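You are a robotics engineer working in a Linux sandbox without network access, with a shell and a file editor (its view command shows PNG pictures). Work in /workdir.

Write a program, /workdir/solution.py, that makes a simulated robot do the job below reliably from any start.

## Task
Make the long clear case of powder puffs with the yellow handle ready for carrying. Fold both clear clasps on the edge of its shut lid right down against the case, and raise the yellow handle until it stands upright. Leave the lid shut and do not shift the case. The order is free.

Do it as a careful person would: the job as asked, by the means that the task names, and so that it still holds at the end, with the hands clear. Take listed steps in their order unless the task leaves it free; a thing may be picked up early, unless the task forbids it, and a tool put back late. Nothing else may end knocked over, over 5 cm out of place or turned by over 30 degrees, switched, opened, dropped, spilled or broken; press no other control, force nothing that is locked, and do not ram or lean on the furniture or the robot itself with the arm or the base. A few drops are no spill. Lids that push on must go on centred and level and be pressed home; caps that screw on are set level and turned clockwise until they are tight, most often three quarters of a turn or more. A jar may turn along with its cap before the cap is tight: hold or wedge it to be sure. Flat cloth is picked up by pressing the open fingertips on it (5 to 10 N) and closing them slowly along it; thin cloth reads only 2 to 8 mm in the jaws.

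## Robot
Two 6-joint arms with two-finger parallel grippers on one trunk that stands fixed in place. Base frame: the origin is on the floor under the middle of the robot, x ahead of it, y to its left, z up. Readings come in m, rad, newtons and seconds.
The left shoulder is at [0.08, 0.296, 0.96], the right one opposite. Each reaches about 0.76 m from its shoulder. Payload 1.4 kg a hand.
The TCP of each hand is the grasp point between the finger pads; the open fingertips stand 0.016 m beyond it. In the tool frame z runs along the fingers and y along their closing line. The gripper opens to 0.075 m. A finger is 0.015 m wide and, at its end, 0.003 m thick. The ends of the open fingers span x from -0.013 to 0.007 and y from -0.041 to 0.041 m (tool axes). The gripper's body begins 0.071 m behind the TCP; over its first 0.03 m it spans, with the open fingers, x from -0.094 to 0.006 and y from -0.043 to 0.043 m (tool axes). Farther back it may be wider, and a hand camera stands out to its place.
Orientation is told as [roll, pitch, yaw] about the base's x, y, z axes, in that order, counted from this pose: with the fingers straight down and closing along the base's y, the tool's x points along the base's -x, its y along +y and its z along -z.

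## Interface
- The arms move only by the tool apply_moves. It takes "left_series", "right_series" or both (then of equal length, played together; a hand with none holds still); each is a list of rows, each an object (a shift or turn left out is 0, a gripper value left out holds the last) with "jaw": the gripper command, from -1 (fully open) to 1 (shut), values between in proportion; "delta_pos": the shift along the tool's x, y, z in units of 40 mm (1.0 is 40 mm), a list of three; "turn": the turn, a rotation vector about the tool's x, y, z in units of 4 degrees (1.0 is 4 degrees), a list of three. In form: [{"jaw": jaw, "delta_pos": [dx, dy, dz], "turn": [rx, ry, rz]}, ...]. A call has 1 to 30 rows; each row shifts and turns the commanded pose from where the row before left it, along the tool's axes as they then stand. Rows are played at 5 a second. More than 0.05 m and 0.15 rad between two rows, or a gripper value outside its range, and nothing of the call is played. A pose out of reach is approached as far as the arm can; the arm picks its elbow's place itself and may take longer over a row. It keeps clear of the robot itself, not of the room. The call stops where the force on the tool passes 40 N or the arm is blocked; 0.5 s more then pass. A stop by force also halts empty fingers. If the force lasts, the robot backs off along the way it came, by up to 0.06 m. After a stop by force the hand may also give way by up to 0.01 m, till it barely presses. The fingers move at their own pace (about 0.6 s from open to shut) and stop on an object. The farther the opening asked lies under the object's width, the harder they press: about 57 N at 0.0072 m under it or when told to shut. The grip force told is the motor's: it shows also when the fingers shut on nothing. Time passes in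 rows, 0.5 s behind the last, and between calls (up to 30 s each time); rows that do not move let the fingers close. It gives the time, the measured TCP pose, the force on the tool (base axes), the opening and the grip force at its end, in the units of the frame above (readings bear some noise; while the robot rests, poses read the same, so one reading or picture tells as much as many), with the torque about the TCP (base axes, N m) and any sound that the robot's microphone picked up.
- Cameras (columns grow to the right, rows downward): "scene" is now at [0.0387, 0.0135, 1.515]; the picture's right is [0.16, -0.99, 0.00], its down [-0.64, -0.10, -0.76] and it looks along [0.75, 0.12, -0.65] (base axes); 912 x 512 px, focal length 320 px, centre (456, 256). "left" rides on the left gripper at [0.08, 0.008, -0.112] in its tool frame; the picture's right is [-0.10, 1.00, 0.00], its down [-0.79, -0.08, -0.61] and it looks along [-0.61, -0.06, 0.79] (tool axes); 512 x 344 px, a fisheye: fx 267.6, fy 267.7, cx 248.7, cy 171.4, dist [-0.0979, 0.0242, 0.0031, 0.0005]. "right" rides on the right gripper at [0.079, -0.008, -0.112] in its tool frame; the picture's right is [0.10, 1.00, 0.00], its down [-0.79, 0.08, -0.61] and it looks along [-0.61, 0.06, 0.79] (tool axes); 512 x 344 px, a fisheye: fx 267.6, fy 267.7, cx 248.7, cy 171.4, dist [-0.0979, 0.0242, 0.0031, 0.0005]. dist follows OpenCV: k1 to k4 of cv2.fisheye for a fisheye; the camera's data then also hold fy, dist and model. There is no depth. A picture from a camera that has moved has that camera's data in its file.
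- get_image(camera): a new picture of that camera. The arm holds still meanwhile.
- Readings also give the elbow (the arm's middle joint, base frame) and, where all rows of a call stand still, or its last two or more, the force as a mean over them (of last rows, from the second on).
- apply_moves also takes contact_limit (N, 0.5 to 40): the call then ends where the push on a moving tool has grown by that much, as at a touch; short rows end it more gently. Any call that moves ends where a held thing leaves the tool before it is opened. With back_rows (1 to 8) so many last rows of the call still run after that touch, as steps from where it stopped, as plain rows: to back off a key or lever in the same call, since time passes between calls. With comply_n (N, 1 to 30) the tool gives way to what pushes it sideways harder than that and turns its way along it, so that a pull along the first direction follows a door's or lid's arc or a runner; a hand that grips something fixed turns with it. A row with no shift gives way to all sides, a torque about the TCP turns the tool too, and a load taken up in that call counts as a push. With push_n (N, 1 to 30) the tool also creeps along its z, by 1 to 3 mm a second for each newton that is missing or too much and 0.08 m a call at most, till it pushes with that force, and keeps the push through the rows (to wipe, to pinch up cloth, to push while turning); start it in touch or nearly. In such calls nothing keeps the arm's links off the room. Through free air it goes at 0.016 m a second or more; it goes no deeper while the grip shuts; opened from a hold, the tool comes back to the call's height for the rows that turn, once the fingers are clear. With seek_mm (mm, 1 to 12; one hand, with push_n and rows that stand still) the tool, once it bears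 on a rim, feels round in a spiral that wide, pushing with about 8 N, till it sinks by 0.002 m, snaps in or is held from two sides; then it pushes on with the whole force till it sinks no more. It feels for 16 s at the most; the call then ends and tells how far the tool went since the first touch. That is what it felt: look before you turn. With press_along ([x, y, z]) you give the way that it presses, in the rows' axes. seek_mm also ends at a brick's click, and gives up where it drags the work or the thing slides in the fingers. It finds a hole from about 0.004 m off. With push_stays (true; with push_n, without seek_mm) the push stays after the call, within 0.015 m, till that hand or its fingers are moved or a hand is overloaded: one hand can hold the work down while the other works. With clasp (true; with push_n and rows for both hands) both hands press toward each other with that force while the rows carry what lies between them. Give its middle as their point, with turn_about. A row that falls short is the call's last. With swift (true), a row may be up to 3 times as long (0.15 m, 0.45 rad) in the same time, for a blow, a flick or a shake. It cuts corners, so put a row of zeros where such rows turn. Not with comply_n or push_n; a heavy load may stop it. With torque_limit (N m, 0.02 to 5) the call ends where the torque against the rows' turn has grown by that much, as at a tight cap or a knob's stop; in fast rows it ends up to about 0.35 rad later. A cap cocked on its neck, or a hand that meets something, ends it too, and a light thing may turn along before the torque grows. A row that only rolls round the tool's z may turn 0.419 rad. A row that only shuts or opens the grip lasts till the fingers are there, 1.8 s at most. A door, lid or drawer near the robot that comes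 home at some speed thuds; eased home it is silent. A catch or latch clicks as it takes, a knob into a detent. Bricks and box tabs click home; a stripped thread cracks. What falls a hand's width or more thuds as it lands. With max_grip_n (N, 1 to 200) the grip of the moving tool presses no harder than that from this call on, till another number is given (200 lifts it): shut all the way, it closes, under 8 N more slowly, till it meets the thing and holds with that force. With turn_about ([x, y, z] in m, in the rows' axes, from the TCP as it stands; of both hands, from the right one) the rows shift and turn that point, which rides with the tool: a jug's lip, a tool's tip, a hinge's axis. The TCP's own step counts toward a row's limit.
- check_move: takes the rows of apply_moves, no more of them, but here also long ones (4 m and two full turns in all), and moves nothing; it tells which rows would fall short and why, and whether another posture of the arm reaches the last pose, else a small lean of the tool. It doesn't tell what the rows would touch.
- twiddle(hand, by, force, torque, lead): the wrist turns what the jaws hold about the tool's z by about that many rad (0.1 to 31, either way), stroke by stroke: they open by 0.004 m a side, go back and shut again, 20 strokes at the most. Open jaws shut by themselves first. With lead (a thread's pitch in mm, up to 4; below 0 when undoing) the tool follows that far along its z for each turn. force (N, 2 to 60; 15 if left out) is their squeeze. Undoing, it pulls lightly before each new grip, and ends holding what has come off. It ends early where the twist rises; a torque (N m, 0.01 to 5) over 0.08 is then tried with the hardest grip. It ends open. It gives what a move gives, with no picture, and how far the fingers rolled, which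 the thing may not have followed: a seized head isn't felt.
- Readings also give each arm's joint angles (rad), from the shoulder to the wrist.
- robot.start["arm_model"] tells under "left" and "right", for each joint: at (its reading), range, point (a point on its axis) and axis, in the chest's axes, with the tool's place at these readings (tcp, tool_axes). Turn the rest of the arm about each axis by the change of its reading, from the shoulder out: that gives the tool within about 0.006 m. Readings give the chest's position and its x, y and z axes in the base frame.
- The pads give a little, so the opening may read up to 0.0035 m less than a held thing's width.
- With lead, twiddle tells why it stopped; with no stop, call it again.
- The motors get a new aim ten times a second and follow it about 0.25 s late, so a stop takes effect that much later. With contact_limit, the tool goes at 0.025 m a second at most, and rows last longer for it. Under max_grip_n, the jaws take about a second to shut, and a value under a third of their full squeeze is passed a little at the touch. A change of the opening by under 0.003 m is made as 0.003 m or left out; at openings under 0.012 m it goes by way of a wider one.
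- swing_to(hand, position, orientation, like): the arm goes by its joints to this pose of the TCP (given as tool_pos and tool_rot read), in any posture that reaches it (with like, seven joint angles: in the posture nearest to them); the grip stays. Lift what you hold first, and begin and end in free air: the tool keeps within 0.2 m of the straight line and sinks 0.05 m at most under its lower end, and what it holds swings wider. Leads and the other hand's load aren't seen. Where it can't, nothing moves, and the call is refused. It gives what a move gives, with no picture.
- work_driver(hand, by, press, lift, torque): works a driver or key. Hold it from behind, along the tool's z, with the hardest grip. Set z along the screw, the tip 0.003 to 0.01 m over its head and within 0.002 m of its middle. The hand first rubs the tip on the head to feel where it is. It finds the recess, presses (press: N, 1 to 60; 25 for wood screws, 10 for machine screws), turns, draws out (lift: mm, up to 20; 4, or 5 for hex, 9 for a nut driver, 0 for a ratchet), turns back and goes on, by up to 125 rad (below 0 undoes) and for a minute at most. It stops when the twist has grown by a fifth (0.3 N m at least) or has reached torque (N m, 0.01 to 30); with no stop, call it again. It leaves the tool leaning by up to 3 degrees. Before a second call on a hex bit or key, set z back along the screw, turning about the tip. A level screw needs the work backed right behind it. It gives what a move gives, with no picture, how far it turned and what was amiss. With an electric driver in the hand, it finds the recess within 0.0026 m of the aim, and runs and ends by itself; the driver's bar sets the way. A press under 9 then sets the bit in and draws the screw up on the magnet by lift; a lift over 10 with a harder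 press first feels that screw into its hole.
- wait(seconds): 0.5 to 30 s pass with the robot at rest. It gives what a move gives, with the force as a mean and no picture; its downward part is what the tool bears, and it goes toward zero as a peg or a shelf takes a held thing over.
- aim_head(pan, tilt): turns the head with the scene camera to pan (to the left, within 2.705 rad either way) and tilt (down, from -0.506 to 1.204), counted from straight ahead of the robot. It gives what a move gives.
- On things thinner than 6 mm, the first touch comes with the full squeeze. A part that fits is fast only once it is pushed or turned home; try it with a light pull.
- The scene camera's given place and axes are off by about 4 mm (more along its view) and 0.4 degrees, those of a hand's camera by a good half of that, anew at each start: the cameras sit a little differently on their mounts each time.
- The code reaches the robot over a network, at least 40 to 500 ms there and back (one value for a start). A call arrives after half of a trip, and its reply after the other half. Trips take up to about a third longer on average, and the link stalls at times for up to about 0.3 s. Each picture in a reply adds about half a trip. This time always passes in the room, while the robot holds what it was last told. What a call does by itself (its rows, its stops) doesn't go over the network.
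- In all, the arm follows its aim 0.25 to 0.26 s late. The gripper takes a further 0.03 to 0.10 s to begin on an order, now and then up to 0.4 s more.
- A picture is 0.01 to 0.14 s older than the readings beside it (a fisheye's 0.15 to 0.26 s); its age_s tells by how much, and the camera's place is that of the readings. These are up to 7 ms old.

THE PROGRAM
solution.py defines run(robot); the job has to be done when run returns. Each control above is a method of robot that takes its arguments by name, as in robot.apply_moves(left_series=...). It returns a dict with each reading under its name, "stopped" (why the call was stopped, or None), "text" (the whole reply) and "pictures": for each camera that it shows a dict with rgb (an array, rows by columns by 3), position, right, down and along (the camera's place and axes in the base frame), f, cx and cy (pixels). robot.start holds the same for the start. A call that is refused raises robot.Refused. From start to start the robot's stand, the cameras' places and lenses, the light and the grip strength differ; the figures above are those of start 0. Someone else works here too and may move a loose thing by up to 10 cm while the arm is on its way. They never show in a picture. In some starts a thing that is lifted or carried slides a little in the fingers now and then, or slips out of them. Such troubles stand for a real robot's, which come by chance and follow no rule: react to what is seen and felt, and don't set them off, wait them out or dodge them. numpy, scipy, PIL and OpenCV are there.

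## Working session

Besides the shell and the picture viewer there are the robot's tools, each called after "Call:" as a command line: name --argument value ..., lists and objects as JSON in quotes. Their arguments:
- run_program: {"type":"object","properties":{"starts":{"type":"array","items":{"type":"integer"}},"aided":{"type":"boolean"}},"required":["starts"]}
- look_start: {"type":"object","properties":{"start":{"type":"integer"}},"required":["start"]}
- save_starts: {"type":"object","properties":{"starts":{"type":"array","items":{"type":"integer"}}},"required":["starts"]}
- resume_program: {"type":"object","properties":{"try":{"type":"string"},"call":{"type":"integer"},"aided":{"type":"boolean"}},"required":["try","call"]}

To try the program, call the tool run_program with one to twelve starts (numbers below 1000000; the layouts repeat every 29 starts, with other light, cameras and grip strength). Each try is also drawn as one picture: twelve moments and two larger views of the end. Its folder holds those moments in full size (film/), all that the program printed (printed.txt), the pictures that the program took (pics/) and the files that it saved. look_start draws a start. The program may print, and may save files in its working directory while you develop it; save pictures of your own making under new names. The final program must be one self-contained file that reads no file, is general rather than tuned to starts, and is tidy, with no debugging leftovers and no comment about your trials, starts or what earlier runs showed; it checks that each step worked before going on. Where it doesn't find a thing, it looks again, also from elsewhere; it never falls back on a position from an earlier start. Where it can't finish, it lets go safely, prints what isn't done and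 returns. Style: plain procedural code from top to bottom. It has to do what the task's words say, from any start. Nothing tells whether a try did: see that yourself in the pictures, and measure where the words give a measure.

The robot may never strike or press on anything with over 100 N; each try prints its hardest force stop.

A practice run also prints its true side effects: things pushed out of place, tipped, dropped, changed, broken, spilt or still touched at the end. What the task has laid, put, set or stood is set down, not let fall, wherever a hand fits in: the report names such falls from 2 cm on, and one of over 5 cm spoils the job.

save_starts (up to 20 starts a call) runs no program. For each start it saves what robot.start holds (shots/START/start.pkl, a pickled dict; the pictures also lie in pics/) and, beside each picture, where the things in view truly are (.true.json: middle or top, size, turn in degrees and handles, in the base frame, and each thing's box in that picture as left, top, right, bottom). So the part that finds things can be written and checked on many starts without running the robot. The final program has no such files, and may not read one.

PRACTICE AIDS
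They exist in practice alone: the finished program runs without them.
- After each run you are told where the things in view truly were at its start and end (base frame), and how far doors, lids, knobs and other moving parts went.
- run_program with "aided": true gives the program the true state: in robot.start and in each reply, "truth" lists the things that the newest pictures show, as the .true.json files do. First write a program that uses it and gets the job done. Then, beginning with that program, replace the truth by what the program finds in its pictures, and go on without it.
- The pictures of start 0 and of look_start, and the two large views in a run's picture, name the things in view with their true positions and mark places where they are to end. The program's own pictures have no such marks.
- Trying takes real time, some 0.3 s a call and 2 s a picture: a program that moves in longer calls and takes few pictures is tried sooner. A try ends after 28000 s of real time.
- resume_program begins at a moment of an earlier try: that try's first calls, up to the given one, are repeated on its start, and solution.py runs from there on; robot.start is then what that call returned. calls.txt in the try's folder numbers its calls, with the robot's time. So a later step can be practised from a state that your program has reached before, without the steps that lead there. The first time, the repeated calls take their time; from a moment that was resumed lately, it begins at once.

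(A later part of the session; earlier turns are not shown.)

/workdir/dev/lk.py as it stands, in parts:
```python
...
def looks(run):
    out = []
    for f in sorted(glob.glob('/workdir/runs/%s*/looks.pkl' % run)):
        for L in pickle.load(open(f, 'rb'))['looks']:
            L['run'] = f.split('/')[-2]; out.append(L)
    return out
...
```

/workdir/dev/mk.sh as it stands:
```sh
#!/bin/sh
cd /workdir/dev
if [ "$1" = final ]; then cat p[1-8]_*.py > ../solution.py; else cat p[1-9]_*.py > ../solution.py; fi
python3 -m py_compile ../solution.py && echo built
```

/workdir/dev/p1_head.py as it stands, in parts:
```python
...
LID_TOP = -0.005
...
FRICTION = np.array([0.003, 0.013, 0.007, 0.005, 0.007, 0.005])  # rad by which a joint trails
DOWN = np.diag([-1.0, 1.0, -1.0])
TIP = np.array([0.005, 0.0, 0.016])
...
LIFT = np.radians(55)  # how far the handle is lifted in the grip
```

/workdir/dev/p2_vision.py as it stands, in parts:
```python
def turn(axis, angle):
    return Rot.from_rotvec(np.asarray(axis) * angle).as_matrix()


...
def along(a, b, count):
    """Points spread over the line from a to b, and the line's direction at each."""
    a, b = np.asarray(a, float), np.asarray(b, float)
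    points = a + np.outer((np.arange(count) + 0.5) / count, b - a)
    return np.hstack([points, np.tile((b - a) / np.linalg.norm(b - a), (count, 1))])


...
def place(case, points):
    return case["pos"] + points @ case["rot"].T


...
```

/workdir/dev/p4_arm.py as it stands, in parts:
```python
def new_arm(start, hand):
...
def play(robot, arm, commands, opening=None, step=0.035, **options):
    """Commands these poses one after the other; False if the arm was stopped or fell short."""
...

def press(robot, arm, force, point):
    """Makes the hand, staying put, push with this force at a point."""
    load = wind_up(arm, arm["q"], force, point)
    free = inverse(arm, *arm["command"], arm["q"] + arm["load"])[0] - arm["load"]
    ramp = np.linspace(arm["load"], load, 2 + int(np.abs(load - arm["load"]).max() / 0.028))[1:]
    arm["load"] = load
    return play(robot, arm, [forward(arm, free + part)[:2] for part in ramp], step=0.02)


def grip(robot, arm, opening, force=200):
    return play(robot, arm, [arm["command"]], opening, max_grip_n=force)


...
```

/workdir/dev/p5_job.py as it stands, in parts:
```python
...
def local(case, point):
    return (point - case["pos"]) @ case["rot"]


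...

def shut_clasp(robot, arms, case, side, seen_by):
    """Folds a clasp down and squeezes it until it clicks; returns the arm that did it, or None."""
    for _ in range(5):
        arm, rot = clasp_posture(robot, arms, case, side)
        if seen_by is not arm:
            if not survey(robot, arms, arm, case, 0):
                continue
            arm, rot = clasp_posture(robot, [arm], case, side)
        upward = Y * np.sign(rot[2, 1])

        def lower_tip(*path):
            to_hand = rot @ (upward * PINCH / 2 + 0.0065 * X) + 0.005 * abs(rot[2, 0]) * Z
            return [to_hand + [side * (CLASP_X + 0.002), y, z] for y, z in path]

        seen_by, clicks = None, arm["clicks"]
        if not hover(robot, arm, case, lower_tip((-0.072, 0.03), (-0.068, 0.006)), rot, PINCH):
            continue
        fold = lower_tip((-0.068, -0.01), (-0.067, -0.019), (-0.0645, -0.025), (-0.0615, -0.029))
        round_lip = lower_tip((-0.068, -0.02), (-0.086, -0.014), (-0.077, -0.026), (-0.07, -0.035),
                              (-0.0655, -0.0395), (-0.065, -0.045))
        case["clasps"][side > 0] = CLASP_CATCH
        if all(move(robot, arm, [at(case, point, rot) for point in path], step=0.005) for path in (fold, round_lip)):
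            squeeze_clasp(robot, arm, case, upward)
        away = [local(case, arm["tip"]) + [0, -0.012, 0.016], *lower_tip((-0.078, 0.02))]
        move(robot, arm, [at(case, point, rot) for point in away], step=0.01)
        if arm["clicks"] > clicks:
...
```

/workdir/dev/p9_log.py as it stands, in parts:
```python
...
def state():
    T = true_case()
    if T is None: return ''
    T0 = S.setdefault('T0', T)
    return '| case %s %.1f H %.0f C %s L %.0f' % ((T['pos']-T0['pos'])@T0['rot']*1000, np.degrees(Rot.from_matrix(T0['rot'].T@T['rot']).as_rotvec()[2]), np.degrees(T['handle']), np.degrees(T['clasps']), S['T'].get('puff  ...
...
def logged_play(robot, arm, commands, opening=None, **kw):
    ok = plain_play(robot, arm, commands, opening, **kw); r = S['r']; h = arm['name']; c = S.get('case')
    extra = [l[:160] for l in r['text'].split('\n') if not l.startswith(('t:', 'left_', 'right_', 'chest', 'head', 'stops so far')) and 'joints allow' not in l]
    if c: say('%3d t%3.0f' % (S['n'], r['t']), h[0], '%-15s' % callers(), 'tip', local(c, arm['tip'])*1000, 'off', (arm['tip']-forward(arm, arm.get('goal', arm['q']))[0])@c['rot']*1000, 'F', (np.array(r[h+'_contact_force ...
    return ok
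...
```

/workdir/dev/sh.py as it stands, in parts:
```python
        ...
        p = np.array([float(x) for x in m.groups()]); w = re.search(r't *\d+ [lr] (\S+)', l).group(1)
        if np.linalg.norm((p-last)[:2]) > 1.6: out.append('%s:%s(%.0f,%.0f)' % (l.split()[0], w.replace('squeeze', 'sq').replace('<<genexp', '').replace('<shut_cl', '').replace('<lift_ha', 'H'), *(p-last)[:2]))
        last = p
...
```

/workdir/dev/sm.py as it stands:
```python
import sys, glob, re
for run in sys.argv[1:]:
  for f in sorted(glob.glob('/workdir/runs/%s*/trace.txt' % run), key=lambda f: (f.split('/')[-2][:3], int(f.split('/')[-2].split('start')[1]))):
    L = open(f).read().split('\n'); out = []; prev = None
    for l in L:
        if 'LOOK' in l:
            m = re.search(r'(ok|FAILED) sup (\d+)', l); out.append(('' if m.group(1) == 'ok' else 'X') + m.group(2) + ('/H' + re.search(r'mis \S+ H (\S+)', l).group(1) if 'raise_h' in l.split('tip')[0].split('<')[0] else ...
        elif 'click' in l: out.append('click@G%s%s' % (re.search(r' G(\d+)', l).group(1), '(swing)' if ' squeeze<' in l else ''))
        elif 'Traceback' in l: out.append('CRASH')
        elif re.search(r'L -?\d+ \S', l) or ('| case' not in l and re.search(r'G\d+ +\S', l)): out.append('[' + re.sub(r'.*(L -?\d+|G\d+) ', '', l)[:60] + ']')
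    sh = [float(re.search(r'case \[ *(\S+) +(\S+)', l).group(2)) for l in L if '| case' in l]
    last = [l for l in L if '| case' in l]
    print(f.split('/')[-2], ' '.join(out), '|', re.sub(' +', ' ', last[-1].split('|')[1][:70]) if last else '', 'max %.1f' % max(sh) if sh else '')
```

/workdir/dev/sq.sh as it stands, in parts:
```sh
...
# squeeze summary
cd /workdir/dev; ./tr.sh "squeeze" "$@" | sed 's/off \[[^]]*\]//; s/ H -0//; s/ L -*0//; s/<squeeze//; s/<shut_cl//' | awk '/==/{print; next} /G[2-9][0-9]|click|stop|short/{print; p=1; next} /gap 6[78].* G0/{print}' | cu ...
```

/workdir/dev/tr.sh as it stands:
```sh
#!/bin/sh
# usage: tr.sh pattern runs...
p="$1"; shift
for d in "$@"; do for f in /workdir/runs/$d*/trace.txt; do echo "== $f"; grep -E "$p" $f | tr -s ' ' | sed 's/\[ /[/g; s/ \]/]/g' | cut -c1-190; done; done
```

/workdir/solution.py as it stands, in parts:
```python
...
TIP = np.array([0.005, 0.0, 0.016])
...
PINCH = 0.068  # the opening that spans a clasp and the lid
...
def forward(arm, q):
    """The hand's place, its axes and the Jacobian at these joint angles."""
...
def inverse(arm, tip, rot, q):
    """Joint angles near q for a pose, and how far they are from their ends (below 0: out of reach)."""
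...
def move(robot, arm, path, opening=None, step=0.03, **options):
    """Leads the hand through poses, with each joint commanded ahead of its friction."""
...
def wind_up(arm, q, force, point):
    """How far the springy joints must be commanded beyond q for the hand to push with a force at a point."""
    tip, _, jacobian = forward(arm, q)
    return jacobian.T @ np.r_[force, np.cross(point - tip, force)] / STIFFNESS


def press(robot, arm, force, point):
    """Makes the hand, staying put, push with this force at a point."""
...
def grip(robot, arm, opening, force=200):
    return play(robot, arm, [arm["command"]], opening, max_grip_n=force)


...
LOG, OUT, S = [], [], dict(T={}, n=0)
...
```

```bash
cd /workdir/dev && ./tr.sh "squeeze|genexp" 027_start10 027_start12 | sed 's/ H -0//; s/ L -*0//; s/<squeeze//; s/<shut_cl//; s/<<genexp//' | awk '/==/ || $1<=28' | cut -c1-150
```

```text
== /workdir/runs/027_start10/trace.txt
 10 t 15 r move tip [-83.2 -34.7 -11.7] off [-0.7 -2. -0.7] F [-0. -5. 1.] gap 67.9 G0 | case [0. 0. 0.] 0.0 C [24.2 74.8]
 11 t 20 r move tip [-82.1 -37. -25.8] off [0.4 -0.9 1.2] F [-1. -5. 1.] gap 67.9 G0 | case [0. 0. 0.] 0.0 C [23.7 74.8]
 12 t 23 r press tip [-81.2 -45.3 -37.7] off [1.3 -9.1 -10.7] F [-1. -0. 23.] gap 69.0 G5 | case [0. 0. 0.] 0.0 C [23.7 74.8]
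 13 t 28 r grip tip [-80.3 -43.7 -37.4] off [2.2 -7.5 -10.4] F [-1. -2. 22.] gap 64.4 G19 | case [0. 0. 0.] 0.0 C [23.3 74.8]
 14 t 29 r grip tip [-81.4 -43.2 -37.] off [1.1 -7.1 -10.1] F [-1. -2. 23.] gap 64.4 G30 | case [0. 0. 0.] 0.0 C [23. 74.8]
 15 t 30 r grip tip [-80.7 -42.9 -37.7] off [1.8 -6.7 -10.7] F [-1. -4. 21.] gap 64.0 G39 | case [0. 0. 0.] 0.0 C [21.4 74.8]
 16 t 32 r press tip [-82.1 -38.5 -39.] off [0.4 -2.3 -12.] F [-1. -5. 23.] gap 61.6 G38 | case [0. 4.2 2.] 0.0 C [8.8 74.8]
 17 t 34 r squeeze tip [-82.3 -39.2 -39.5] off [0.2 -3. -12.5] F [-1. -5. 22.] gap 61.6 G37 | case [0. 2.8 1.] 0.0 C [8.4 74.8]
 18 t 35 r press tip [-82.5 -40.1 -42.1] off [0. -3.9 -15.1] F [-1. -3. 22.] gap 61.6 G38 | case [-0.7 2.1 1.] 0.0 C [8.9 74.8]
 19 t 36 r squeeze tip [-82.4 -40.6 -42.8] off [0.1 -4.4 -15.8] F [-0. -3. 21.] gap 61.6 G37 | case [0. 1.4 0.] 0.0 C [8.8 74.8]
 20 t 37 r press tip [-81.6 -40.7 -43.6] off [0.9 -4.5 -16.7] F [-1. -2. 23.] gap 61.6 G37 | case [0. 1.4 0.] 0.0 C [8.5 74.8]
 21 t 39 r squeeze tip [-82. -39.5 -43.8] off [0.5 -3.3 -16.9] F [-2. -4. 22.] gap 60.5 G39 | case [0. 1.4 0.] 0.0 C [4.1 74.8]
 22 t 40 r press tip [-82. -39.5 -44.3] off [0.5 -3.4 -17.3] F [-0. -7. 23.] gap 60.5 G39 | case [-0.7 2.1 0.] 0.0 C [4. 74.8]
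 23 t 41 r squeeze tip [-85. -22.8 -21.4] off [-2.5 13.4 5.6] F [0. -9. 3.] gap 51.1 G10 | case [-0.7 13.4 3.] -2.0 C [0. 74.8] heard: click stopped i
 24 t 42 r grip tip [-83.3 -27. -25.5] off [-0.8 9.2 1.4] F [0. -4. 1.] gap 53.4 G0 | case [-1.4 9.9 0.] -2.0 C [-0. 74.8]
 25 t 43 r press tip [-83.2 -26.9 -25.5] off [-0.7 9.2 1.4] F [-1. -4. 2.] gap 53.4 G0 | case [-1.4 9.9 0.] -2.0 C [-0. 74.8]
 26 t 44 r grip tip [-82.8 -31. -29.4] off [-0.3 5.2 -2.5] F [0. -4. 2.] gap 68.6 G0 | case [-1.4 9.9 0.] -2.0 C [-0. 74.8]
== /workdir/runs/027_start12/trace.txt
 10 t 18 r move tip [-81.4 -33.8 -10.9] off [1.1 -1.1 0.1] F [-0. -5. 0.] gap 68.0 G0 | case [0. 0. 0.] 0.0 C [22.7 74.8]
 11 t 23 r move tip [-80.9 -35.1 -24.9] off [1.6 1.1 2.] F [2. 0. 2.] gap 68.0 G0 | case [0. 0. 0.] 0.0 C [22.7 74.8]
 12 t 26 r press tip [-79.8 -43.6 -38.7] off [2.7 -7.5 -11.7] F [-1. -2. 23.] gap 69.0 G5 | case [0. 0. 0.] 0.0 C [22.7 74.8]
 13 t 32 r grip tip [-79.3 -41.6 -38.7] off [3.2 -5.5 -11.7] F [-2. -4. 21.] gap 64.6 G19 | case [0. 0. 0.] 0.0 C [21. 74.8]
 14 t 33 r grip tip [-79.7 -41. -37.7] off [2.8 -4.8 -10.8] F [-1. -4. 21.] gap 64.6 G30 | case [0. 0. 0.] 0.0 C [20.4 74.8]
 15 t 35 r grip tip [-78.2 -36. -34.2] off [4.3 0.2 -7.3] F [-1. -5. 20.] gap 62.2 G39 | case [0. 4.2 2.] 0.0 C [8.4 74.8]
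 16 t 36 r press tip [-80.3 -36.9 -38.6] off [2.2 -0.7 -11.7] F [-1. -5. 21.] gap 62.2 G39 | case [0. 4.2 2.] 0.0 C [8.6 74.8]
 17 t 38 r squeeze tip [-80.2 -37.5 -39.7] off [2.3 -1.4 -12.8] F [-1. -4. 21.] gap 62.2 G40 | case [-0.7 2.1 0.] 0.0 C [8.5 74.8]
 18 t 39 r press tip [-80.6 -38.3 -42.1] off [1.9 -2.1 -15.1] F [-0. -5. 22.] gap 62.2 G40 | case [-0.7 2.1 0.] 0.0 C [8.9 74.8]
 19 t 41 r squeeze tip [-80.5 -37. -41.7] off [2. -0.8 -14.7] F [1. -1. 21.] gap 61.5 G36 | case [0. 2.8 0.] 0.0 C [5.9 74.8]
 20 t 42 r press tip [-80.4 -37.1 -42.9] off [2.1 -0.9 -15.9] F [0. -1. 23.] gap 61.5 G36 | case [0. 2.8 0.] 0.0 C [5.1 74.8]
 21 t 44 r squeeze tip [-80. -35.8 -43.3] off [2.5 0.4 -16.4] F [-0. -2. 22.] gap 60.5 G39 | case [0. 2.8 0.] 0.0 C [1.1 74.8]
 22 t 46 r press tip [-81.5 -22.5 -25.6] off [1. 13.7 1.3] F [-2. -8. 3.] gap 52.7 G19 | case [-0.7 12. 0.] -1.6 C [-0. 74.8] heard: click stopped in 
 23 t 47 r grip tip [-79.9 -23.8 -25.4] off [2.6 12.3 1.6] F [0. -2. 2.] gap 54.7 G0 | case [0. 14.1 0.] -1.6 C [-0. 74.8]
 24 t 48 r press tip [-80. -23.8 -25.4] off [2.5 12.4 1.6] F [-0. -1. 2.] gap 54.7 G1 | case [0. 14.1 0.] -1.6 C [-0. 74.8]
 25 t 50 r grip tip [-80.3 -27. -29.1] off [2.2 9.2 -2.1] F [0. -4. 2.] gap 68.0 G0 | case [0. 14.1 0.] -1.6 C [-0. 74.8]
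```

```bash
cd /workdir/dev && grep -h "stopped" ../runs/027_start10/trace.txt ../runs/027_start12/trace.txt | sed 's/.*heard/heard/'; ls ../runs/027_start10; grep -n "" ../runs/027_start10/calls.txt | sed -n '21,25p' | cut -c1-300; cat ../runs/027_start10/calls.txt | head -3 | cut -c1-300
```

```text
heard: click stopped in row 3 (right hand): the arm was blocked; the commanded pose is now the measured one
heard: click stopped in row 2 (right hand): the arm was blocked; the commanded pose is now the measured one
calls.txt
film
film.png
looks.pkl
pics
printed.txt
solution.py
trace.txt
21:21 38.6 s apply_moves
22:22 39.5 s apply_moves
23:23 41.2 s apply_moves
24:24 42.2 s apply_moves
25:25 43.1 s apply_moves
1 0.9 s check_move
2 3.7 s apply_moves
3 6.4 s apply_moves
```

```bash
cd /workdir/dev && ./mk.sh && cat >> ../solution.py <<'EOF'

np.set_printoptions(precision=3, suppress=True, linewidth=200)
HS = [0, 8, 8, 0]
def squeeze_clasp(robot, arm, case, upward):
    upper = arm["tip"] + arm["rot"] @ upward * PINCH / 2
    for H in (0, 4):
        rec = []
        for N in (20, *range(23, 37)):
            q0, tip0, rot0 = arm["q"], arm["tip"], arm["rot"]
            load = wind_up(arm, arm["q"], case["rot"] @ [0, H, -N], upper)
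            free = inverse(arm, *arm["command"], arm["q"] + arm["load"])[0] - arm["load"]
            ok = press(robot, arm, case["rot"] @ [0, H, -N], upper)
            ok = ok and grip(robot, arm, PINCH)
            q = arm["q"] if ok else q0
            t, r, _ = forward(arm, free + load); t1, r1, _ = forward(arm, q)
            rec.append('H%d N%d ok%d load %s err %s cart %.3f rot %.3f F %s' % (H, N, ok, load, free + load - q, np.linalg.norm(t - r @ TIP - t1 + r1 @ TIP), Rot.from_matrix(r @ r1.T).magnitude(), S['r'][arm['name'] + '_contact_force']))
            if not ok: break
        print(*rec[-2:], S['r']['stopped'], sep='\n')
        press(robot, arm, 0 * Z, upper)
        move(robot, arm, [(upper - arm["rot"] @ upward * PINCH / 2, arm["rot"])], step=0.005)
    arm["clicks"] += 1
def raise_handle(*a): return True
EOF
```

```text
built
```

Call:
run_program --starts '[0,5]' --aided true

```text
start 0: the program ran to its end; ended at 105 s after 64 calls; force stops 0; side effects: none; picture: runs/028_start0/film.png
truly, at the start (base frame, m): carry handle middle [0.572, 0.148, 0.829], turned to -0.0 degrees (shut 0.0, open 90.0); stained powder puff middle [0.46, 0.207, 0.779]; powder puff middle [0.469, 0.198, 0.778]; powder puff middle [0.478, 0.196, 0.779]; powder puff middle [0.484, 0.191, 0.78]; powder puff middle [0.492, 0.174, 0.777]; powder puff middle [0.501, 0.172, 0.776]; powder puff middle [0.508, 0.167, 0.78]; powder puff middle [0.51, 0.157, 0.777]; powder puff middle [0.525, 0.154, 0.778]; puff case lid middle [0.552, 0.127, 0.822], turned to -0.0 degrees (shut 0.0, open 184.0); powder puff middle [0.525, 0.142, 0.777]; powder puff middle [0.543, 0.139, 0.779]; powder puff middle [0.543, 0.127, 0.777]; puff case middle [0.55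, 0.125, 0.779], turned -45.0 degrees; powder puff middle [0.554, 0.115, 0.775]
truly, at the end (base frame, m): left clasp middle [0.46, 0.14, 0.808], turned to 11.0 degrees (shut 0.0, open 100.0); right clasp middle [0.562, 0.033, 0.808], turned to 11.2 degrees (shut 0.0, open 100.0); carry handle middle [0.574, 0.146, 0.829], turned to -0.0 degrees (shut 0.0, open 90.0); stained powder puff middle [0.463, 0.207, 0.779]; powder puff middle [0.471, 0.199, 0.778]; powder puff middle [0.48, 0.196, 0.779]; powder puff middle [0.486, 0.191, 0.78]; powder compact lid middle [0.243, 0.685, 0.799], turned to 110.0 degrees (shut 0.0, open 125.0); powder puff middle [0.494, 0.174, 0.777]; powder compact middle [0.198, 0.651, 0.756], turned -53.0 degrees; powder puff middle [0.503, 0.171, 0.776]; powder puff middle [0.509, 0.166, 0.78]; powder puff middle [0.512, 0.156, 0.777]; powder puff middle [0.527, 0.153, 0.778]; powder puff middle [0.526, 0.141, 0.777]; puff case lid middle [0.553, 0.126, 0.822], turned to -0.0 degrees (shut 0.0, open 184.0)
truly, parts that move: carry handle turns from 0 (shut) to 90 (open) degrees: -0 at the start, -0 to -0 on the way, -0 at the end; puff case lid turns from 0 (shut) to 184 (open) degrees: -0 at the start, -0 to -0 on the way, -0 at the end; powder compact lid turns from 0 (shut) to 125 (open) degrees: 110 at the start, 110 to 110 on the way, 110 at the end; left clasp turns from 0 (shut) to 100 (open) degrees: 74.8 at the start, 11 to 74.8 on the way, 11 at the end; right clasp turns from 0 (shut) to 100 (open) degrees: 74.8 at the start, 11.2 to 74.8 on the way, 11.2 at the end
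H0 N24 ok1 load [ 0.001  0.188  0.121  0.361  0.098 -0.058] err [-0.001  0.18   0.122  0.333  0.091 -0.049] cart 0.216 rot 0.645 F [-0.3, 0.4, 23.8]
H0 N25 ok0 load [ 0.001  0.196  0.126  0.375  0.102 -0.06 ] err [-0.001  0.188  0.127  0.347  0.095 -0.051] cart 0.225 rot 0.673 F [-8.9, -10.3, 6.0]
stopped in row 2 (right hand): the arm was blocked (hand on something outside); the commanded pose is now the measured one
H4 N25 ok1 load [-0.002  0.19   0.113  0.317  0.117 -0.045] err [-0.005  0.178  0.08   0.314  0.103 -0.032] cart 0.196 rot 0.583 F [-3.1, -1.9, 23.4]
H4 N26 ok0 load [-0.002  0.197  0.119  0.334  0.122 -0.048] err [-0.005  0.186  0.085  0.331  0.108 -0.035] cart 0.205 rot 0.613 F [-5.3, -6.0, 1.2]
stopped in row 2 (right hand): the arm was blocked (hand on something outside); the commanded pose is now the measured one
H0 N24 ok1 load [ 0.001  0.191  0.122  0.357  0.086 -0.07 ] err [ 0.001  0.192  0.102  0.347  0.087 -0.063] cart 0.218 rot 0.656 F [-1.7, -0.9, 24.1]
H0 N25 ok0 load [ 0.001  0.199  0.127  0.373  0.09  -0.073] err [ 0.001  0.2    0.107  0.363  0.091 -0.067] cart 0.227 rot 0.686 F [-8.3, -5.8, 1.3]
stopped in row 2 (right hand): the arm was blocked (hand on something outside); the commanded pose is now the measured one
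H4 N24 ok1 load [ 0.006  0.185  0.11   0.301  0.08  -0.06 ] err [-0.     0.175  0.068  0.315  0.071 -0.055] cart 0.191 rot 0.568 F [2.8, 1.6, 22.7]
H4 N25 ok0 load [ 0.006  0.193  0.116  0.318  0.085 -0.064] err [-0.     0.183  0.073  0.331  0.076 -0.058] cart 0.200 rot 0.599 F [-8.1, -5.4, 1.0]
stopped in row 2 (right hand): the arm was blocked (hand on something outside); the commanded pose is now the measured one
Both clasps clicked shut and the handle stands upright.

start 5: the program ran to its end; ended at 178 s after 140 calls; force stops 0; side effects: none; picture: runs/028_start5/film.png
truly, at the start (base frame, m): left clasp middle [0.317, -0.326, 0.817], turned to 74.8 degrees (shut 0.0, open 100.0); right clasp middle [0.317, -0.474, 0.817], turned to 74.8 degrees (shut 0.0, open 100.0); carry handle middle [0.409, -0.4, 0.829], turned to -0.0 degrees (shut 0.0, open 90.0); puff case lid middle [0.38, -0.4, 0.822], turned to -0.0 degrees (shut 0.0, open 184.0); powder puff middle [0.372, -0.35, 0.777]; powder puff middle [0.377, -0.341, 0.78]; powder puff middle [0.371, -0.325, 0.777]; powder puff middle [0.372, -0.371, 0.777]; powder puff middle [0.377, -0.308, 0.78]; powder puff middle [0.376, -0.333, 0.776]; powder puff middle [0.38, -0.363, 0.778]; powder puff middle [0.372, -0.291, 0.778]; powder puff middle [0.377, -0.299, 0.779]; powder puff middle [0.374, -0.394, 0.777]; powder puff middle [0.382, -0.386, 0.779]; stained powder puff middle [0.372, -0.279, 0.779]
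truly, at the end (base frame, m): left clasp middle [0.333, -0.325, 0.808], turned to 11.2 degrees (shut 0.0, open 100.0); right clasp middle [0.331, -0.473, 0.808], turned to 11.2 degrees (shut 0.0, open 100.0); carry handle middle [0.418, -0.4, 0.829], turned to -0.0 degrees (shut 0.0, open 90.0); puff case lid middle [0.389, -0.4, 0.822], turned to -0.0 degrees (shut 0.0, open 184.0); powder puff middle [0.382, -0.371, 0.777]; powder puff middle [0.384, -0.394, 0.777]; powder puff middle [0.382, -0.35, 0.777]; powder puff middle [0.392, -0.386, 0.779]; powder puff middle [0.387, -0.341, 0.78]; powder puff middle [0.384, -0.421, 0.778]; powder puff middle [0.379, -0.43, 0.777]; powder puff middle [0.39, -0.362, 0.778]; powder puff middle [0.382, -0.411, 0.775]; powder puff middle [0.382, -0.325, 0.777]; powder puff middle [0.378, -0.438, 0.776]; powder puff middle [0.386, -0.333, 0.776]
truly, parts that move: left clasp turns from 0 (shut) to 100 (open) degrees: 74.8 at the start, 10.8 to 74.8 on the way, 11.2 at the end; right clasp turns from 0 (shut) to 100 (open) degrees: 74.8 at the start, 11.2 to 74.8 on the way, 11.2 at the end; carry handle turns from 0 (shut) to 90 (open) degrees: -0 at the start, -0 to -0 on the way, -0 at the end; puff case lid turns from 0 (shut) to 184 (open) degrees: -0 at the start, -0 to 0.3 on the way, -0 at the end
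H0 N33 ok1 load [-0.001  0.105  0.079  0.171  0.486 -0.043] err [-0.003  0.105  0.076  0.176  0.476 -0.026] cart 0.131 rot 0.588 F [-3.4, 0.7, 31.3]
H0 N34 ok0 load [-0.001  0.108  0.082  0.177  0.498 -0.043] err [-0.003  0.109  0.078  0.182  0.487 -0.026] cart 0.135 rot 0.605 F [-2.5, 0.5, 31.3]
None
H4 N35 ok1 load [ 0.     0.106  0.068  0.131  0.503 -0.034] err [-0.002  0.1    0.059  0.14   0.471 -0.016] cart 0.119 rot 0.554 F [-4.2, 2.0, 29.7]
H4 N36 ok1 load [ 0.     0.109  0.07   0.137  0.518 -0.035] err [-0.002  0.102  0.062  0.147  0.484 -0.014] cart 0.123 rot 0.572 F [-5.7, 3.3, 30.8]
None
H0 N30 ok1 load [-0.     0.119  0.09   0.212  0.356 -0.067] err [ 0.001  0.118  0.092  0.212  0.366 -0.068] cart 0.140 rot 0.549 F [-4.0, -0.7, 28.7]
H0 N31 ok0 load [-0.     0.123  0.093  0.219  0.368 -0.069] err [ 0.001  0.122  0.095  0.219  0.377 -0.07 ] cart 0.144 rot 0.567 F [-3.6, 4.3, 30.1]
None
H4 N35 ok1 load [ 0.008  0.134  0.092  0.208  0.384 -0.069] err [ 0.004  0.122  0.092  0.216  0.38  -0.071] cart 0.143 rot 0.565 F [-2.4, 1.7, 29.6]
H4 N36 ok1 load [ 0.008  0.138  0.095  0.214  0.396 -0.07 ] err [ 0.004  0.126  0.096  0.219  0.39  -0.072] cart 0.147 rot 0.579 F [-2.1, 0.8, 30.0]
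None
Both clasps clicked shut and the handle stands upright.
```

```bash
cd /workdir/dev && ./mk.sh final && cat ../runs/028_start0/printed.txt ../runs/028_start5/printed.txt | cut -c1-220
```

```text
built
H0 N24 ok1 load [ 0.001  0.188  0.121  0.361  0.098 -0.058] err [-0.001  0.18   0.122  0.333  0.091 -0.049] cart 0.216 rot 0.645 F [-0.3, 0.4, 23.8]
H0 N25 ok0 load [ 0.001  0.196  0.126  0.375  0.102 -0.06 ] err [-0.001  0.188  0.127  0.347  0.095 -0.051] cart 0.225 rot 0.673 F [-8.9, -10.3, 6.0]
stopped in row 2 (right hand): the arm was blocked (hand on something outside); the commanded pose is now the measured one
H4 N25 ok1 load [-0.002  0.19   0.113  0.317  0.117 -0.045] err [-0.005  0.178  0.08   0.314  0.103 -0.032] cart 0.196 rot 0.583 F [-3.1, -1.9, 23.4]
H4 N26 ok0 load [-0.002  0.197  0.119  0.334  0.122 -0.048] err [-0.005  0.186  0.085  0.331  0.108 -0.035] cart 0.205 rot 0.613 F [-5.3, -6.0, 1.2]
stopped in row 2 (right hand): the arm was blocked (hand on something outside); the commanded pose is now the measured one
H0 N24 ok1 load [ 0.001  0.191  0.122  0.357  0.086 -0.07 ] err [ 0.001  0.192  0.102  0.347  0.087 -0.063] cart 0.218 rot 0.656 F [-1.7, -0.9, 24.1]
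H0 N25 ok0 load [ 0.001  0.199  0.127  0.373  0.09  -0.073] err [ 0.001  0.2    0.107  0.363  0.091 -0.067] cart 0.227 rot 0.686 F [-8.3, -5.8, 1.3]
stopped in row 2 (right hand): the arm was blocked (hand on something outside); the commanded pose is now the measured one
H4 N24 ok1 load [ 0.006  0.185  0.11   0.301  0.08  -0.06 ] err [-0.     0.175  0.068  0.315  0.071 -0.055] cart 0.191 rot 0.568 F [2.8, 1.6, 22.7]
H4 N25 ok0 load [ 0.006  0.193  0.116  0.318  0.085 -0.064] err [-0.     0.183  0.073  0.331  0.076 -0.058] cart 0.200 rot 0.599 F [-8.1, -5.4, 1.0]
stopped in row 2 (right hand): the arm was blocked (hand on something outside); the commanded pose is now the measured one
Both clasps clicked shut and the handle stands upright.
H0 N33 ok1 load [-0.001  0.105  0.079  0.171  0.486 -0.043] err [-0.003  0.105  0.076  0.176  0.476 -0.026] cart 0.131 rot 0.588 F [-3.4, 0.7, 31.3]
H0 N34 ok0 load [-0.001  0.108  0.082  0.177  0.498 -0.043] err [-0.003  0.109  0.078  0.182  0.487 -0.026] cart 0.135 rot 0.605 F [-2.5, 0.5, 31.3]
None
H4 N35 ok1 load [ 0.     0.106  0.068  0.131  0.503 -0.034] err [-0.002  0.1    0.059  0.14   0.471 -0.016] cart 0.119 rot 0.554 F [-4.2, 2.0, 29.7]
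H4 N36 ok1 load [ 0.     0.109  0.07   0.137  0.518 -0.035] err [-0.002  0.102  0.062  0.147  0.484 -0.014] cart 0.123 rot 0.572 F [-5.7, 3.3, 30.8]
None
H0 N30 ok1 load [-0.     0.119  0.09   0.212  0.356 -0.067] err [ 0.001  0.118  0.092  0.212  0.366 -0.068] cart 0.140 rot 0.549 F [-4.0, -0.7, 28.7]
H0 N31 ok0 load [-0.     0.123  0.093  0.219  0.368 -0.069] err [ 0.001  0.122  0.095  0.219  0.377 -0.07 ] cart 0.144 rot 0.567 F [-3.6, 4.3, 30.1]
None
H4 N35 ok1 load [ 0.008  0.134  0.092  0.208  0.384 -0.069] err [ 0.004  0.122  0.092  0.216  0.38  -0.071] cart 0.143 rot 0.565 F [-2.4, 1.7, 29.6]
H4 N36 ok1 load [ 0.008  0.138  0.095  0.214  0.396 -0.07 ] err [ 0.004  0.126  0.096  0.219  0.39  -0.072] cart 0.147 rot 0.579 F [-2.1, 0.8, 30.0]
None
Both clasps clicked shut and the handle stands upright.
```

```bash
cd /workdir/dev && python3 - <<'EOF'
from lk import *
import re
np.set_printoptions(precision=3, suppress=True, linewidth=200)
st = pickle.load(open('/workdir/shots/0/start.pkl','rb')); arm = new_arm(st, 'right')
for L in [l for l in looks('026_start0') if 'shut_cl' == l['who']][1::2]:
    c = L['after']; tip, rot, _ = forward(arm, L['q']); tip = tip - 0.047*Z; q = inverse(arm, tip, rot, L['q'])[0]
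    up = tip + rot[:,1]*0.034; w = wind_up(arm, q, -22*Z, up); t, r, _ = forward(arm, q+w)
    sw = turn(c['rot'][:,0], np.radians(3))
    print('cmd swing', inverse(arm, t + (r - sw@r)[:,1]*0.034, sw@r, q+w)[0] - q - w, 'true', inverse(arm, tip + (rot - sw@rot)[:,1]*0.034, sw@rot, q)[0] - q)
np.set_printoptions(precision=1)
R = []
for run in ('024','025','026','027'):
  for f in sorted(glob.glob('/workdir/runs/%s*/looks.pkl' % run)):
    Ls = [l for l in pickle.load(open(f,'rb'))['looks']]
    k = [i for i,l in enumerate(Ls) if l['who'].startswith('lift_ha')]
    if len(k) < 4 or k[3]+1 >= len(Ls): continue
    t1, t2, b1, b2 = [Ls[i] for i in k[:4]]; nxt = Ls[k[3]+1]
    if not nxt['who'].startswith('raise'): continue
    end = turn(X, LIFT) @ np.array([0, .035, -.009])
    corr = [local(b2['after'], place(l['after'], end)) - end for l in (t1, t2, b1)]
    sh = local(b2['T'], nxt['T']['pos'])
    R.append(np.r_[corr[1], sh[:2], corr[0]-corr[1], corr[2]]*1000); print(f.split('/')[-2], R[-1])
R = np.array(R); print(R.mean(0), R.std(0)); print(np.corrcoef(R.T)[3:5].round(2).tolist())
EOF
```

```text
cmd swing [ 0.    -0.044  0.102 -0.11   0.     0.   ] true [ 0.    -0.03   0.095 -0.117  0.     0.   ]
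cmd swing [-0.005 -0.053  0.12  -0.118 -0.013 -0.005] true [-0.003 -0.042  0.117 -0.126 -0.012  0.005]
024_start22 [ 2.1 -6.8 -0.9  3.5  3.5  1.3  0.9 -0.4  4.2 -1.7 -2.1]
024_start5 [-2.2  3.6 -4.  -1.  -1.   1.5 -1.4  0.4 -2.1 -0.5  0.8]
024_start7 [ 7.2 -0.6 -4.2  2.2  4.9  2.7 -0.2 -2.7  3.5 -2.2 -1.2]
024_start8 [ 5.4  0.5 -5.8  5.7  7.   3.6 -1.  -3.3  3.9 -0.6 -1.6]
025_start0 [-0.  -5.4  6.5  0.   2.8  1.4  2.  -1.2  0.5  0.   0.9]
025_start1 [ -7.6 -13.1  -1.3  -0.7  -0.7   2.5   1.5   2.4   1.   -0.    0.7]
025_start2 [ 2.  -1.7 -0.5  0.7  3.5  3.5 -0.7 -2.2  1.8 -0.6 -0.3]
025_start3 [ 2.3 -9.   2.3  3.6  2.   0.6  1.1 -0.1  6.6 -0.6 -2.4]
025_start5 [-1.9 -0.2 -3.6  1.  -1.   0.8  0.8 -0.1 -2.3 -0.1 -0.6]
025_start7 [ 8.8  3.1 -7.2  5.   6.3  0.5 -2.4 -0.7 -1.6  1.4  1.2]
026_start0 [ 4.8 -3.6  3.5  4.3  5.6 -0.1  2.1 -2.2  4.9  0.4 -2. ]
026_start2 [ 1.1 -4.6  1.2  0.7 -0.7  0.6  0.9 -0.3 -0.2 -1.2  1.1]
026_start3 [-0.8 -8.3  4.1  0.7  0.7  1.   1.   1.7  2.3 -0.4  0.6]
026_start4 [ -7.5 -11.6   4.1  -0.7   0.7   2.    1.3   0.3   0.6  -0.4   2. ]
027_start10 [ 5.2  1.5 -2.6  2.   5.   1.5 -1.5  0.3  1.9 -1.1 -0.6]
027_start11 [ 1.9 -4.3 -1.9  2.1  2.1  0.7  0.8  0.1  2.3 -2.2 -2. ]
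027_start12 [ 6.2 -4.9 -2.7  6.3  3.6  0.1  1.1  1.2  5.6 -2.4 -3. ]
027_start13 [-6.2 -8.   2.2  0.7 -0.7  2.5  1.1  0.7  0.2 -0.2  1.1]
027_start14 [ 4.3  4.1 -4.   3.6  2.1  0.6 -1.5 -0.2 -4.3  1.4  2.9]
027_start15 [ 0.5 -2.   2.3  1.4 -0.   0.8  0.5 -0.9  0.3 -1.   0.5]
027_start16 [ 0.1 -4.   0.3  0.7  0.7  1.5  1.1 -1.   1.2 -1.3 -1.1]
027_start9 [ 3.6  2.9 -6.   5.   0.7  2.8 -0.4 -1.9 -1.3  1.5  0.5]
[ 1.3 -3.3 -0.8  2.1  2.1  1.5  0.3 -0.5  1.3 -0.5 -0.2] [4.4 4.8 3.7 2.1 2.5 1.  1.2 1.4 2.7 1.1 1.5]
[[0.78, 0.37, -0.48, 1.0, 0.66, -0.18, -0.27, -0.37, 0.36, 0.08, -0.47], [0.78, 0.31, -0.29, 0.66, 1.0, 0.05, -0.35, -0.56, 0.46, -0.06, -0.42]]
```

```bash
cd /workdir/dev && python3 - <<'EOF'
s = open('p4_arm.py').read()
a = s.index('def press('); b = s.index('def grip(')
s = s[:a] + '''def press(robot, arm, force, point, swing=np.zeros(3)):
    """Makes the hand push with this force at a point, or as hard as it may, and swing about that point."""
    free = inverse(arm, *arm["command"], arm["q"] + arm["load"])[0] - arm["load"]
    tip, rot, _ = forward(arm, arm["q"])
    change = inverse(arm, point + turn(swing, 1) @ (tip - point), turn(swing, 1) @ rot, arm["q"])[0] - arm["q"]
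    load = wind_up(arm, arm["q"] + change, force, point)
    while np.abs(free + load - arm["q"])[:3].max() > MOST_WIND_UP and np.abs(load).max() > 0.1:
        load = 0.98 * load
    count = int(max(np.abs(load - arm["load"]).max() / 0.028, np.linalg.norm(swing) / 0.01)) + 1
    ramp = np.linspace(free + arm["load"], free + change + load, count + 1)[1:]
    arm["load"] = load
    return play(robot, arm, [forward(arm, q)[:2] for q in ramp], step=0.02)


''' + s[b:]
open('p4_arm.py', 'w').write(s)
s = open('p1_head.py').read()
s = s.replace('''DOWN = np.diag''', '''MOST_WIND_UP = 0.17  # rad from command to joint; a little more, and the upper arm counts as blocked
DOWN = np.diag''')
open('p1_head.py', 'w').write(s)
s = open('p5_job.py').read()
a = s.index('def squeeze_clasp'); b = s.index('def shut_clasp')
s = s[:a] + '''def squeeze_clasp(robot, arm, case, upward):
    """Presses the upper fingertip on the lid, squeezes the clasp home with the lower one and lets go."""
    def upper_tip():
        return arm["tip"] + arm["rot"] @ upward * arm["gap"] / 2

    clicks = arm["clicks"]
    going = local(case, upper_tip())[2] < LID_TOP + 0.008 and press(robot, arm, -24 * Z, upper_tip())
    for squeeze in (20, 32, 44):
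        if going and arm["clicks"] == clicks and arm["gap"] > 0.058:
            going = grip(robot, arm, 0.05, squeeze)
    # The clasp's lip swings down as it closes. The hand follows it, or the case would rock.
    # A stiff clasp also takes a shove, as little as will do, or the upper fingertip would slip.
    for degrees, shove in ((3, 2), (2, 2), (2, 4.5), (1.5, 7)):
        force = case["rot"] @ [0, shove * (arm["clicks"] == clicks), -25]
        going = going and press(robot, arm, force, upper_tip(), np.radians(degrees) * case["rot"][:, 0])
        if arm["clicks"] > clicks or arm["gap"] < 0.052:
            break
    # Fingers that spring open under the full press would drag the case along.
    if going and grip(robot, arm, 0.05, 12):
        press(robot, arm, -6 * Z, upper_tip())
    grip(robot, arm, arm["gap"] + 0.002)
    press(robot, arm, 0 * Z, upper_tip())
    grip(robot, arm, PINCH)


''' + s[b:]
s = s.replace("(-0.067, -0.019), (-0.0645, -0.025), (-0.0615, -0.029))", "(-0.067, -0.019), (-0.064, -0.025), (-0.059, -0.03))")
open('p5_job.py', 'w').write(s)
s = open('p9_log.py').read()
s = s.replace("""state(), *extra)""", """state(), *extra, *(['E%d,%d' % tuple(1000*(inverse(arm, *arm['command'], arm['q']+arm['load'])[0]-arm['q'])[1:3])] if arm['load'].any() else []))""")
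open('p9_log.py', 'w').write(s)
s = open('sm.py').read()
s = s.replace("L = open(f).read().split('\\n');", "L = [re.sub(r' E-?\\d+,-?\\d+$', '', l) for l in open(f).read().split('\\n')];").replace("' squeeze<' in l", "' press<' in l")
open('sm.py', 'w').write(s)
EOF
./mk.sh
```

```text
built
```

Call:
run_program --starts '[10,12,0,8]' --aided true

```text
start 10: the program ran to its end; ended at 132 s after 70 calls; force stops 0; side effects: none; picture: runs/029_start10/film.png
truly, at the start (base frame, m): carry handle middle [0.572, 0.077, 0.829], turned to -0.0 degrees (shut 0.0, open 90.0); stained powder puff middle [0.46, 0.136, 0.779]; powder puff middle [0.468, 0.128, 0.778]; powder puff middle [0.478, 0.125, 0.779]; powder puff middle [0.484, 0.12, 0.78]; powder puff middle [0.492, 0.104, 0.777]; powder puff middle [0.508, 0.096, 0.78]; powder puff middle [0.51, 0.086, 0.777]; powder puff middle [0.525, 0.084, 0.778]; puff case lid middle [0.552, 0.057, 0.822], turned to -0.0 degrees (shut 0.0, open 184.0); powder puff middle [0.525, 0.071, 0.777]; powder puff middle [0.543, 0.068, 0.779]; powder puff middle [0.543, 0.057, 0.777]; puff case middle [0.55, 0.055, 0.779], turned -45.0 degrees; powder puff middle [0.554, 0.044, 0.775]; powder puff middle [0.562, 0.038, 0.778]
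truly, at the end (base frame, m): left clasp middle [0.466, 0.069, 0.807], turned to -0.0 degrees (shut 0.0, open 100.0); right clasp middle [0.572, -0.034, 0.807], turned to -0.0 degrees (shut 0.0, open 100.0); carry handle middle [0.558, 0.057, 0.858], turned to 90.6 degrees (shut 0.0, open 90.0); powder compact lid middle [0.243, 0.614, 0.799], turned to 110.0 degrees (shut 0.0, open 125.0); powder compact middle [0.198, 0.58, 0.756], turned -53.0 degrees; stained powder puff middle [0.466, 0.136, 0.779]; powder puff middle [0.474, 0.128, 0.778]; powder puff middle [0.484, 0.125, 0.779]; powder puff middle [0.49, 0.12, 0.78]; powder puff middle [0.498, 0.104, 0.777]; swatch tile middle [0.078, 0.658, 0.753], turned -41.0 degrees; powder puff middle [0.507, 0.102, 0.776]; powder puff middle [0.514, 0.097, 0.78]; powder puff middle [0.517, 0.086, 0.777]
truly, parts that move: carry handle turns from 0 (shut) to 90 (open) degrees: -0 at the start, -0 to 90.6 on the way, 90.6 at the end; puff case lid turns from 0 (shut) to 184 (open) degrees: -0 at the start, -0 to -0 on the way, -0 at the end; powder compact lid turns from 0 (shut) to 125 (open) degrees: 110 at the start, 110 to 110 on the way, 110 at the end; left clasp turns from 0 (shut) to 100 (open) degrees: 74.8 at the start, -0 to 74.8 on the way, -0 at the end; right clasp turns from 0 (shut) to 100 (open) degrees: 74.8 at the start, -0 to 74.8 on the way, -0 at the end
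Both clasps clicked shut and the handle stands upright.

start 12: the program ran to its end; ended at 142 s after 66 calls; force stops 0; side effects: none; picture: runs/029_start12/film.png
truly, at the start (base frame, m): left clasp middle [0.455, 0.065, 0.817], turned to 74.8 degrees (shut 0.0, open 100.0); carry handle middle [0.572, 0.077, 0.829], turned to -0.0 degrees (shut 0.0, open 90.0); stained powder puff middle [0.46, 0.136, 0.779]; powder puff middle [0.468, 0.128, 0.778]; powder puff middle [0.478, 0.125, 0.779]; powder puff middle [0.484, 0.12, 0.78]; powder puff middle [0.492, 0.104, 0.777]; powder puff middle [0.501, 0.101, 0.776]; powder puff middle [0.508, 0.096, 0.78]; powder puff middle [0.51, 0.086, 0.777]; powder puff middle [0.525, 0.084, 0.778]; puff case lid middle [0.552, 0.057, 0.822], turned to -0.0 degrees (shut 0.0, open 184.0); powder puff middle [0.525, 0.071, 0.777]; powder puff middle [0.543, 0.068, 0.779]; powder puff middle [0.543, 0.057, 0.777]; puff case middle [0.55, 0.055, 0.779], turned -45.0 degrees
truly, at the end (base frame, m): left clasp middle [0.469, 0.067, 0.807], turned to -0.0 degrees (shut 0.0, open 100.0); right clasp middle [0.575, -0.036, 0.807], turned to -0.0 degrees (shut 0.0, open 100.0); carry handle middle [0.562, 0.057, 0.858], turned to 86.8 degrees (shut 0.0, open 90.0); powder compact lid middle [0.243, 0.614, 0.799], turned to 110.0 degrees (shut 0.0, open 125.0); powder compact middle [0.198, 0.58, 0.756], turned -53.0 degrees; stained powder puff middle [0.468, 0.134, 0.779]; powder puff middle [0.477, 0.126, 0.778]; powder puff middle [0.486, 0.123, 0.779]; powder puff middle [0.493, 0.118, 0.78]; powder puff middle [0.501, 0.102, 0.777]; powder puff middle [0.51, 0.1, 0.776]; powder puff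 middle [0.517, 0.095, 0.78]; powder puff middle [0.519, 0.085, 0.777]
truly, parts that move: left clasp turns from 0 (shut) to 100 (open) degrees: 74.8 at the start, -0 to 74.8 on the way, -0 at the end; carry handle turns from 0 (shut) to 90 (open) degrees: -0 at the start, -0 to 86.8 on the way, 86.8 at the end; puff case lid turns from 0 (shut) to 184 (open) degrees: -0 at the start, -0 to -0 on the way, -0 at the end; powder compact lid turns from 0 (shut) to 125 (open) degrees: 110 at the start, 110 to 110 on the way, 110 at the end; right clasp turns from 0 (shut) to 100 (open) degrees: 74.8 at the start, -0 to 74.8 on the way, -0 at the end
Both clasps clicked shut and the handle stands upright.

start 0: the program ran to its end; ended at 152 s after 73 calls; force stops 0; side effects: none; picture: runs/029_start0/film.png
truly, at the start (base frame, m): carry handle middle [0.572, 0.148, 0.829], turned to -0.0 degrees (shut 0.0, open 90.0); stained powder puff middle [0.46, 0.207, 0.779]; powder puff middle [0.469, 0.198, 0.778]; powder puff middle [0.478, 0.196, 0.779]; powder puff middle [0.484, 0.191, 0.78]; powder puff middle [0.492, 0.174, 0.777]; powder puff middle [0.501, 0.172, 0.776]; powder puff middle [0.508, 0.167, 0.78]; powder puff middle [0.51, 0.157, 0.777]; powder puff middle [0.525, 0.154, 0.778]; puff case lid middle [0.552, 0.127, 0.822], turned to -0.0 degrees (shut 0.0, open 184.0); powder puff middle [0.525, 0.142, 0.777]; powder puff middle [0.543, 0.139, 0.779]; powder puff middle [0.543, 0.127, 0.777]; puff case middle [0.55, 0.125, 0.779], turned -45.0 degrees; powder puff middle [0.554, 0.115, 0.775]
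truly, at the end (base frame, m): left clasp middle [0.468, 0.141, 0.807], turned to -0.0 degrees (shut 0.0, open 100.0); right clasp middle [0.575, 0.038, 0.807], turned to -0.0 degrees (shut 0.0, open 100.0); carry handle middle [0.56, 0.13, 0.858], turned to 90.1 degrees (shut 0.0, open 90.0); stained powder puff middle [0.467, 0.207, 0.779]; powder puff middle [0.475, 0.2, 0.778]; powder puff middle [0.484, 0.198, 0.779]; powder puff middle [0.491, 0.193, 0.78]; powder compact lid middle [0.243, 0.685, 0.799], turned to 110.0 degrees (shut 0.0, open 125.0); powder puff middle [0.5, 0.176, 0.777]; powder compact middle [0.198, 0.651, 0.756], turned -53.0 degrees; powder puff middle [0.509, 0.174, 0.776]; powder puff middle [0.515, 0.169, 0.78]; powder puff middle [0.518, 0.158, 0.777]; powder puff middle [0.533, 0.156, 0.778]; powder puff middle [0.533, 0.144, 0.777]; puff case lid middle [0.56, 0.13, 0.822], turned to -0.0 degrees (shut 0.0, open 184.0)
truly, parts that move: carry handle turns from 0 (shut) to 90 (open) degrees: -0 at the start, -0 to 90.1 on the way, 90.1 at the end; puff case lid turns from 0 (shut) to 184 (open) degrees: -0 at the start, -0 to -0 on the way, -0 at the end; powder compact lid turns from 0 (shut) to 125 (open) degrees: 110 at the start, 110 to 110 on the way, 110 at the end; left clasp turns from 0 (shut) to 100 (open) degrees: 74.8 at the start, -0 to 74.8 on the way, -0 at the end; right clasp turns from 0 (shut) to 100 (open) degrees: 74.8 at the start, -0 to 74.8 on the way, -0 at the end
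Both clasps clicked shut and the handle stands upright.

start 8: the program ran to its end; ended at 139 s after 75 calls; force stops 0; side effects: none; picture: runs/029_start8/film.png
truly, at the start (base frame, m): carry handle middle [0.572, 0.077, 0.829], turned to -0.0 degrees (shut 0.0, open 90.0); stained powder puff middle [0.46, 0.136, 0.779]; powder puff middle [0.469, 0.128, 0.778]; powder puff middle [0.478, 0.125, 0.779]; powder puff middle [0.484, 0.12, 0.78]; powder puff middle [0.492, 0.104, 0.777]; powder puff middle [0.508, 0.096, 0.78]; powder puff middle [0.51, 0.086, 0.777]; powder puff middle [0.525, 0.083, 0.778]; puff case lid middle [0.552, 0.057, 0.822], turned to -0.0 degrees (shut 0.0, open 184.0); powder puff middle [0.525, 0.071, 0.777]; powder puff middle [0.543, 0.068, 0.779]; powder puff middle [0.543, 0.056, 0.777]; puff case middle [0.55, 0.055, 0.779], turned -45.0 degrees; powder puff middle [0.554, 0.044, 0.775]; powder puff middle [0.562, 0.038, 0.778]
truly, at the end (base frame, m): left clasp middle [0.467, 0.068, 0.807], turned to -0.0 degrees (shut 0.0, open 100.0); right clasp middle [0.574, -0.034, 0.807], turned to -0.0 degrees (shut 0.0, open 100.0); carry handle middle [0.56, 0.058, 0.858], turned to 89.8 degrees (shut 0.0, open 90.0); powder compact lid middle [0.243, 0.614, 0.799], turned to 110.0 degrees (shut 0.0, open 125.0); powder compact middle [0.198, 0.58, 0.756], turned -53.0 degrees; stained powder puff middle [0.466, 0.135, 0.779]; powder puff middle [0.475, 0.127, 0.778]; powder puff middle [0.484, 0.124, 0.779]; powder puff middle [0.49, 0.119, 0.78]; powder puff middle [0.499, 0.103, 0.777]; powder puff middle [0.508, 0.101, 0.776]; powder puff middle [0.515, 0.096, 0.78]; powder puff middle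 [0.517, 0.086, 0.777]
truly, parts that move: carry handle turns from 0 (shut) to 90 (open) degrees: -0 at the start, -0 to 89.8 on the way, 89.8 at the end; puff case lid turns from 0 (shut) to 184 (open) degrees: -0 at the start, -0 to -0 on the way, -0 at the end; powder compact lid turns from 0 (shut) to 125 (open) degrees: 110 at the start, 110 to 110 on the way, 110 at the end; left clasp turns from 0 (shut) to 100 (open) degrees: 74.8 at the start, -0 to 74.8 on the way, -0 at the end; right clasp turns from 0 (shut) to 100 (open) degrees: 74.8 at the start, -0 to 74.8 on the way, -0 at the end
Both clasps clicked shut and the handle stands upright.
```

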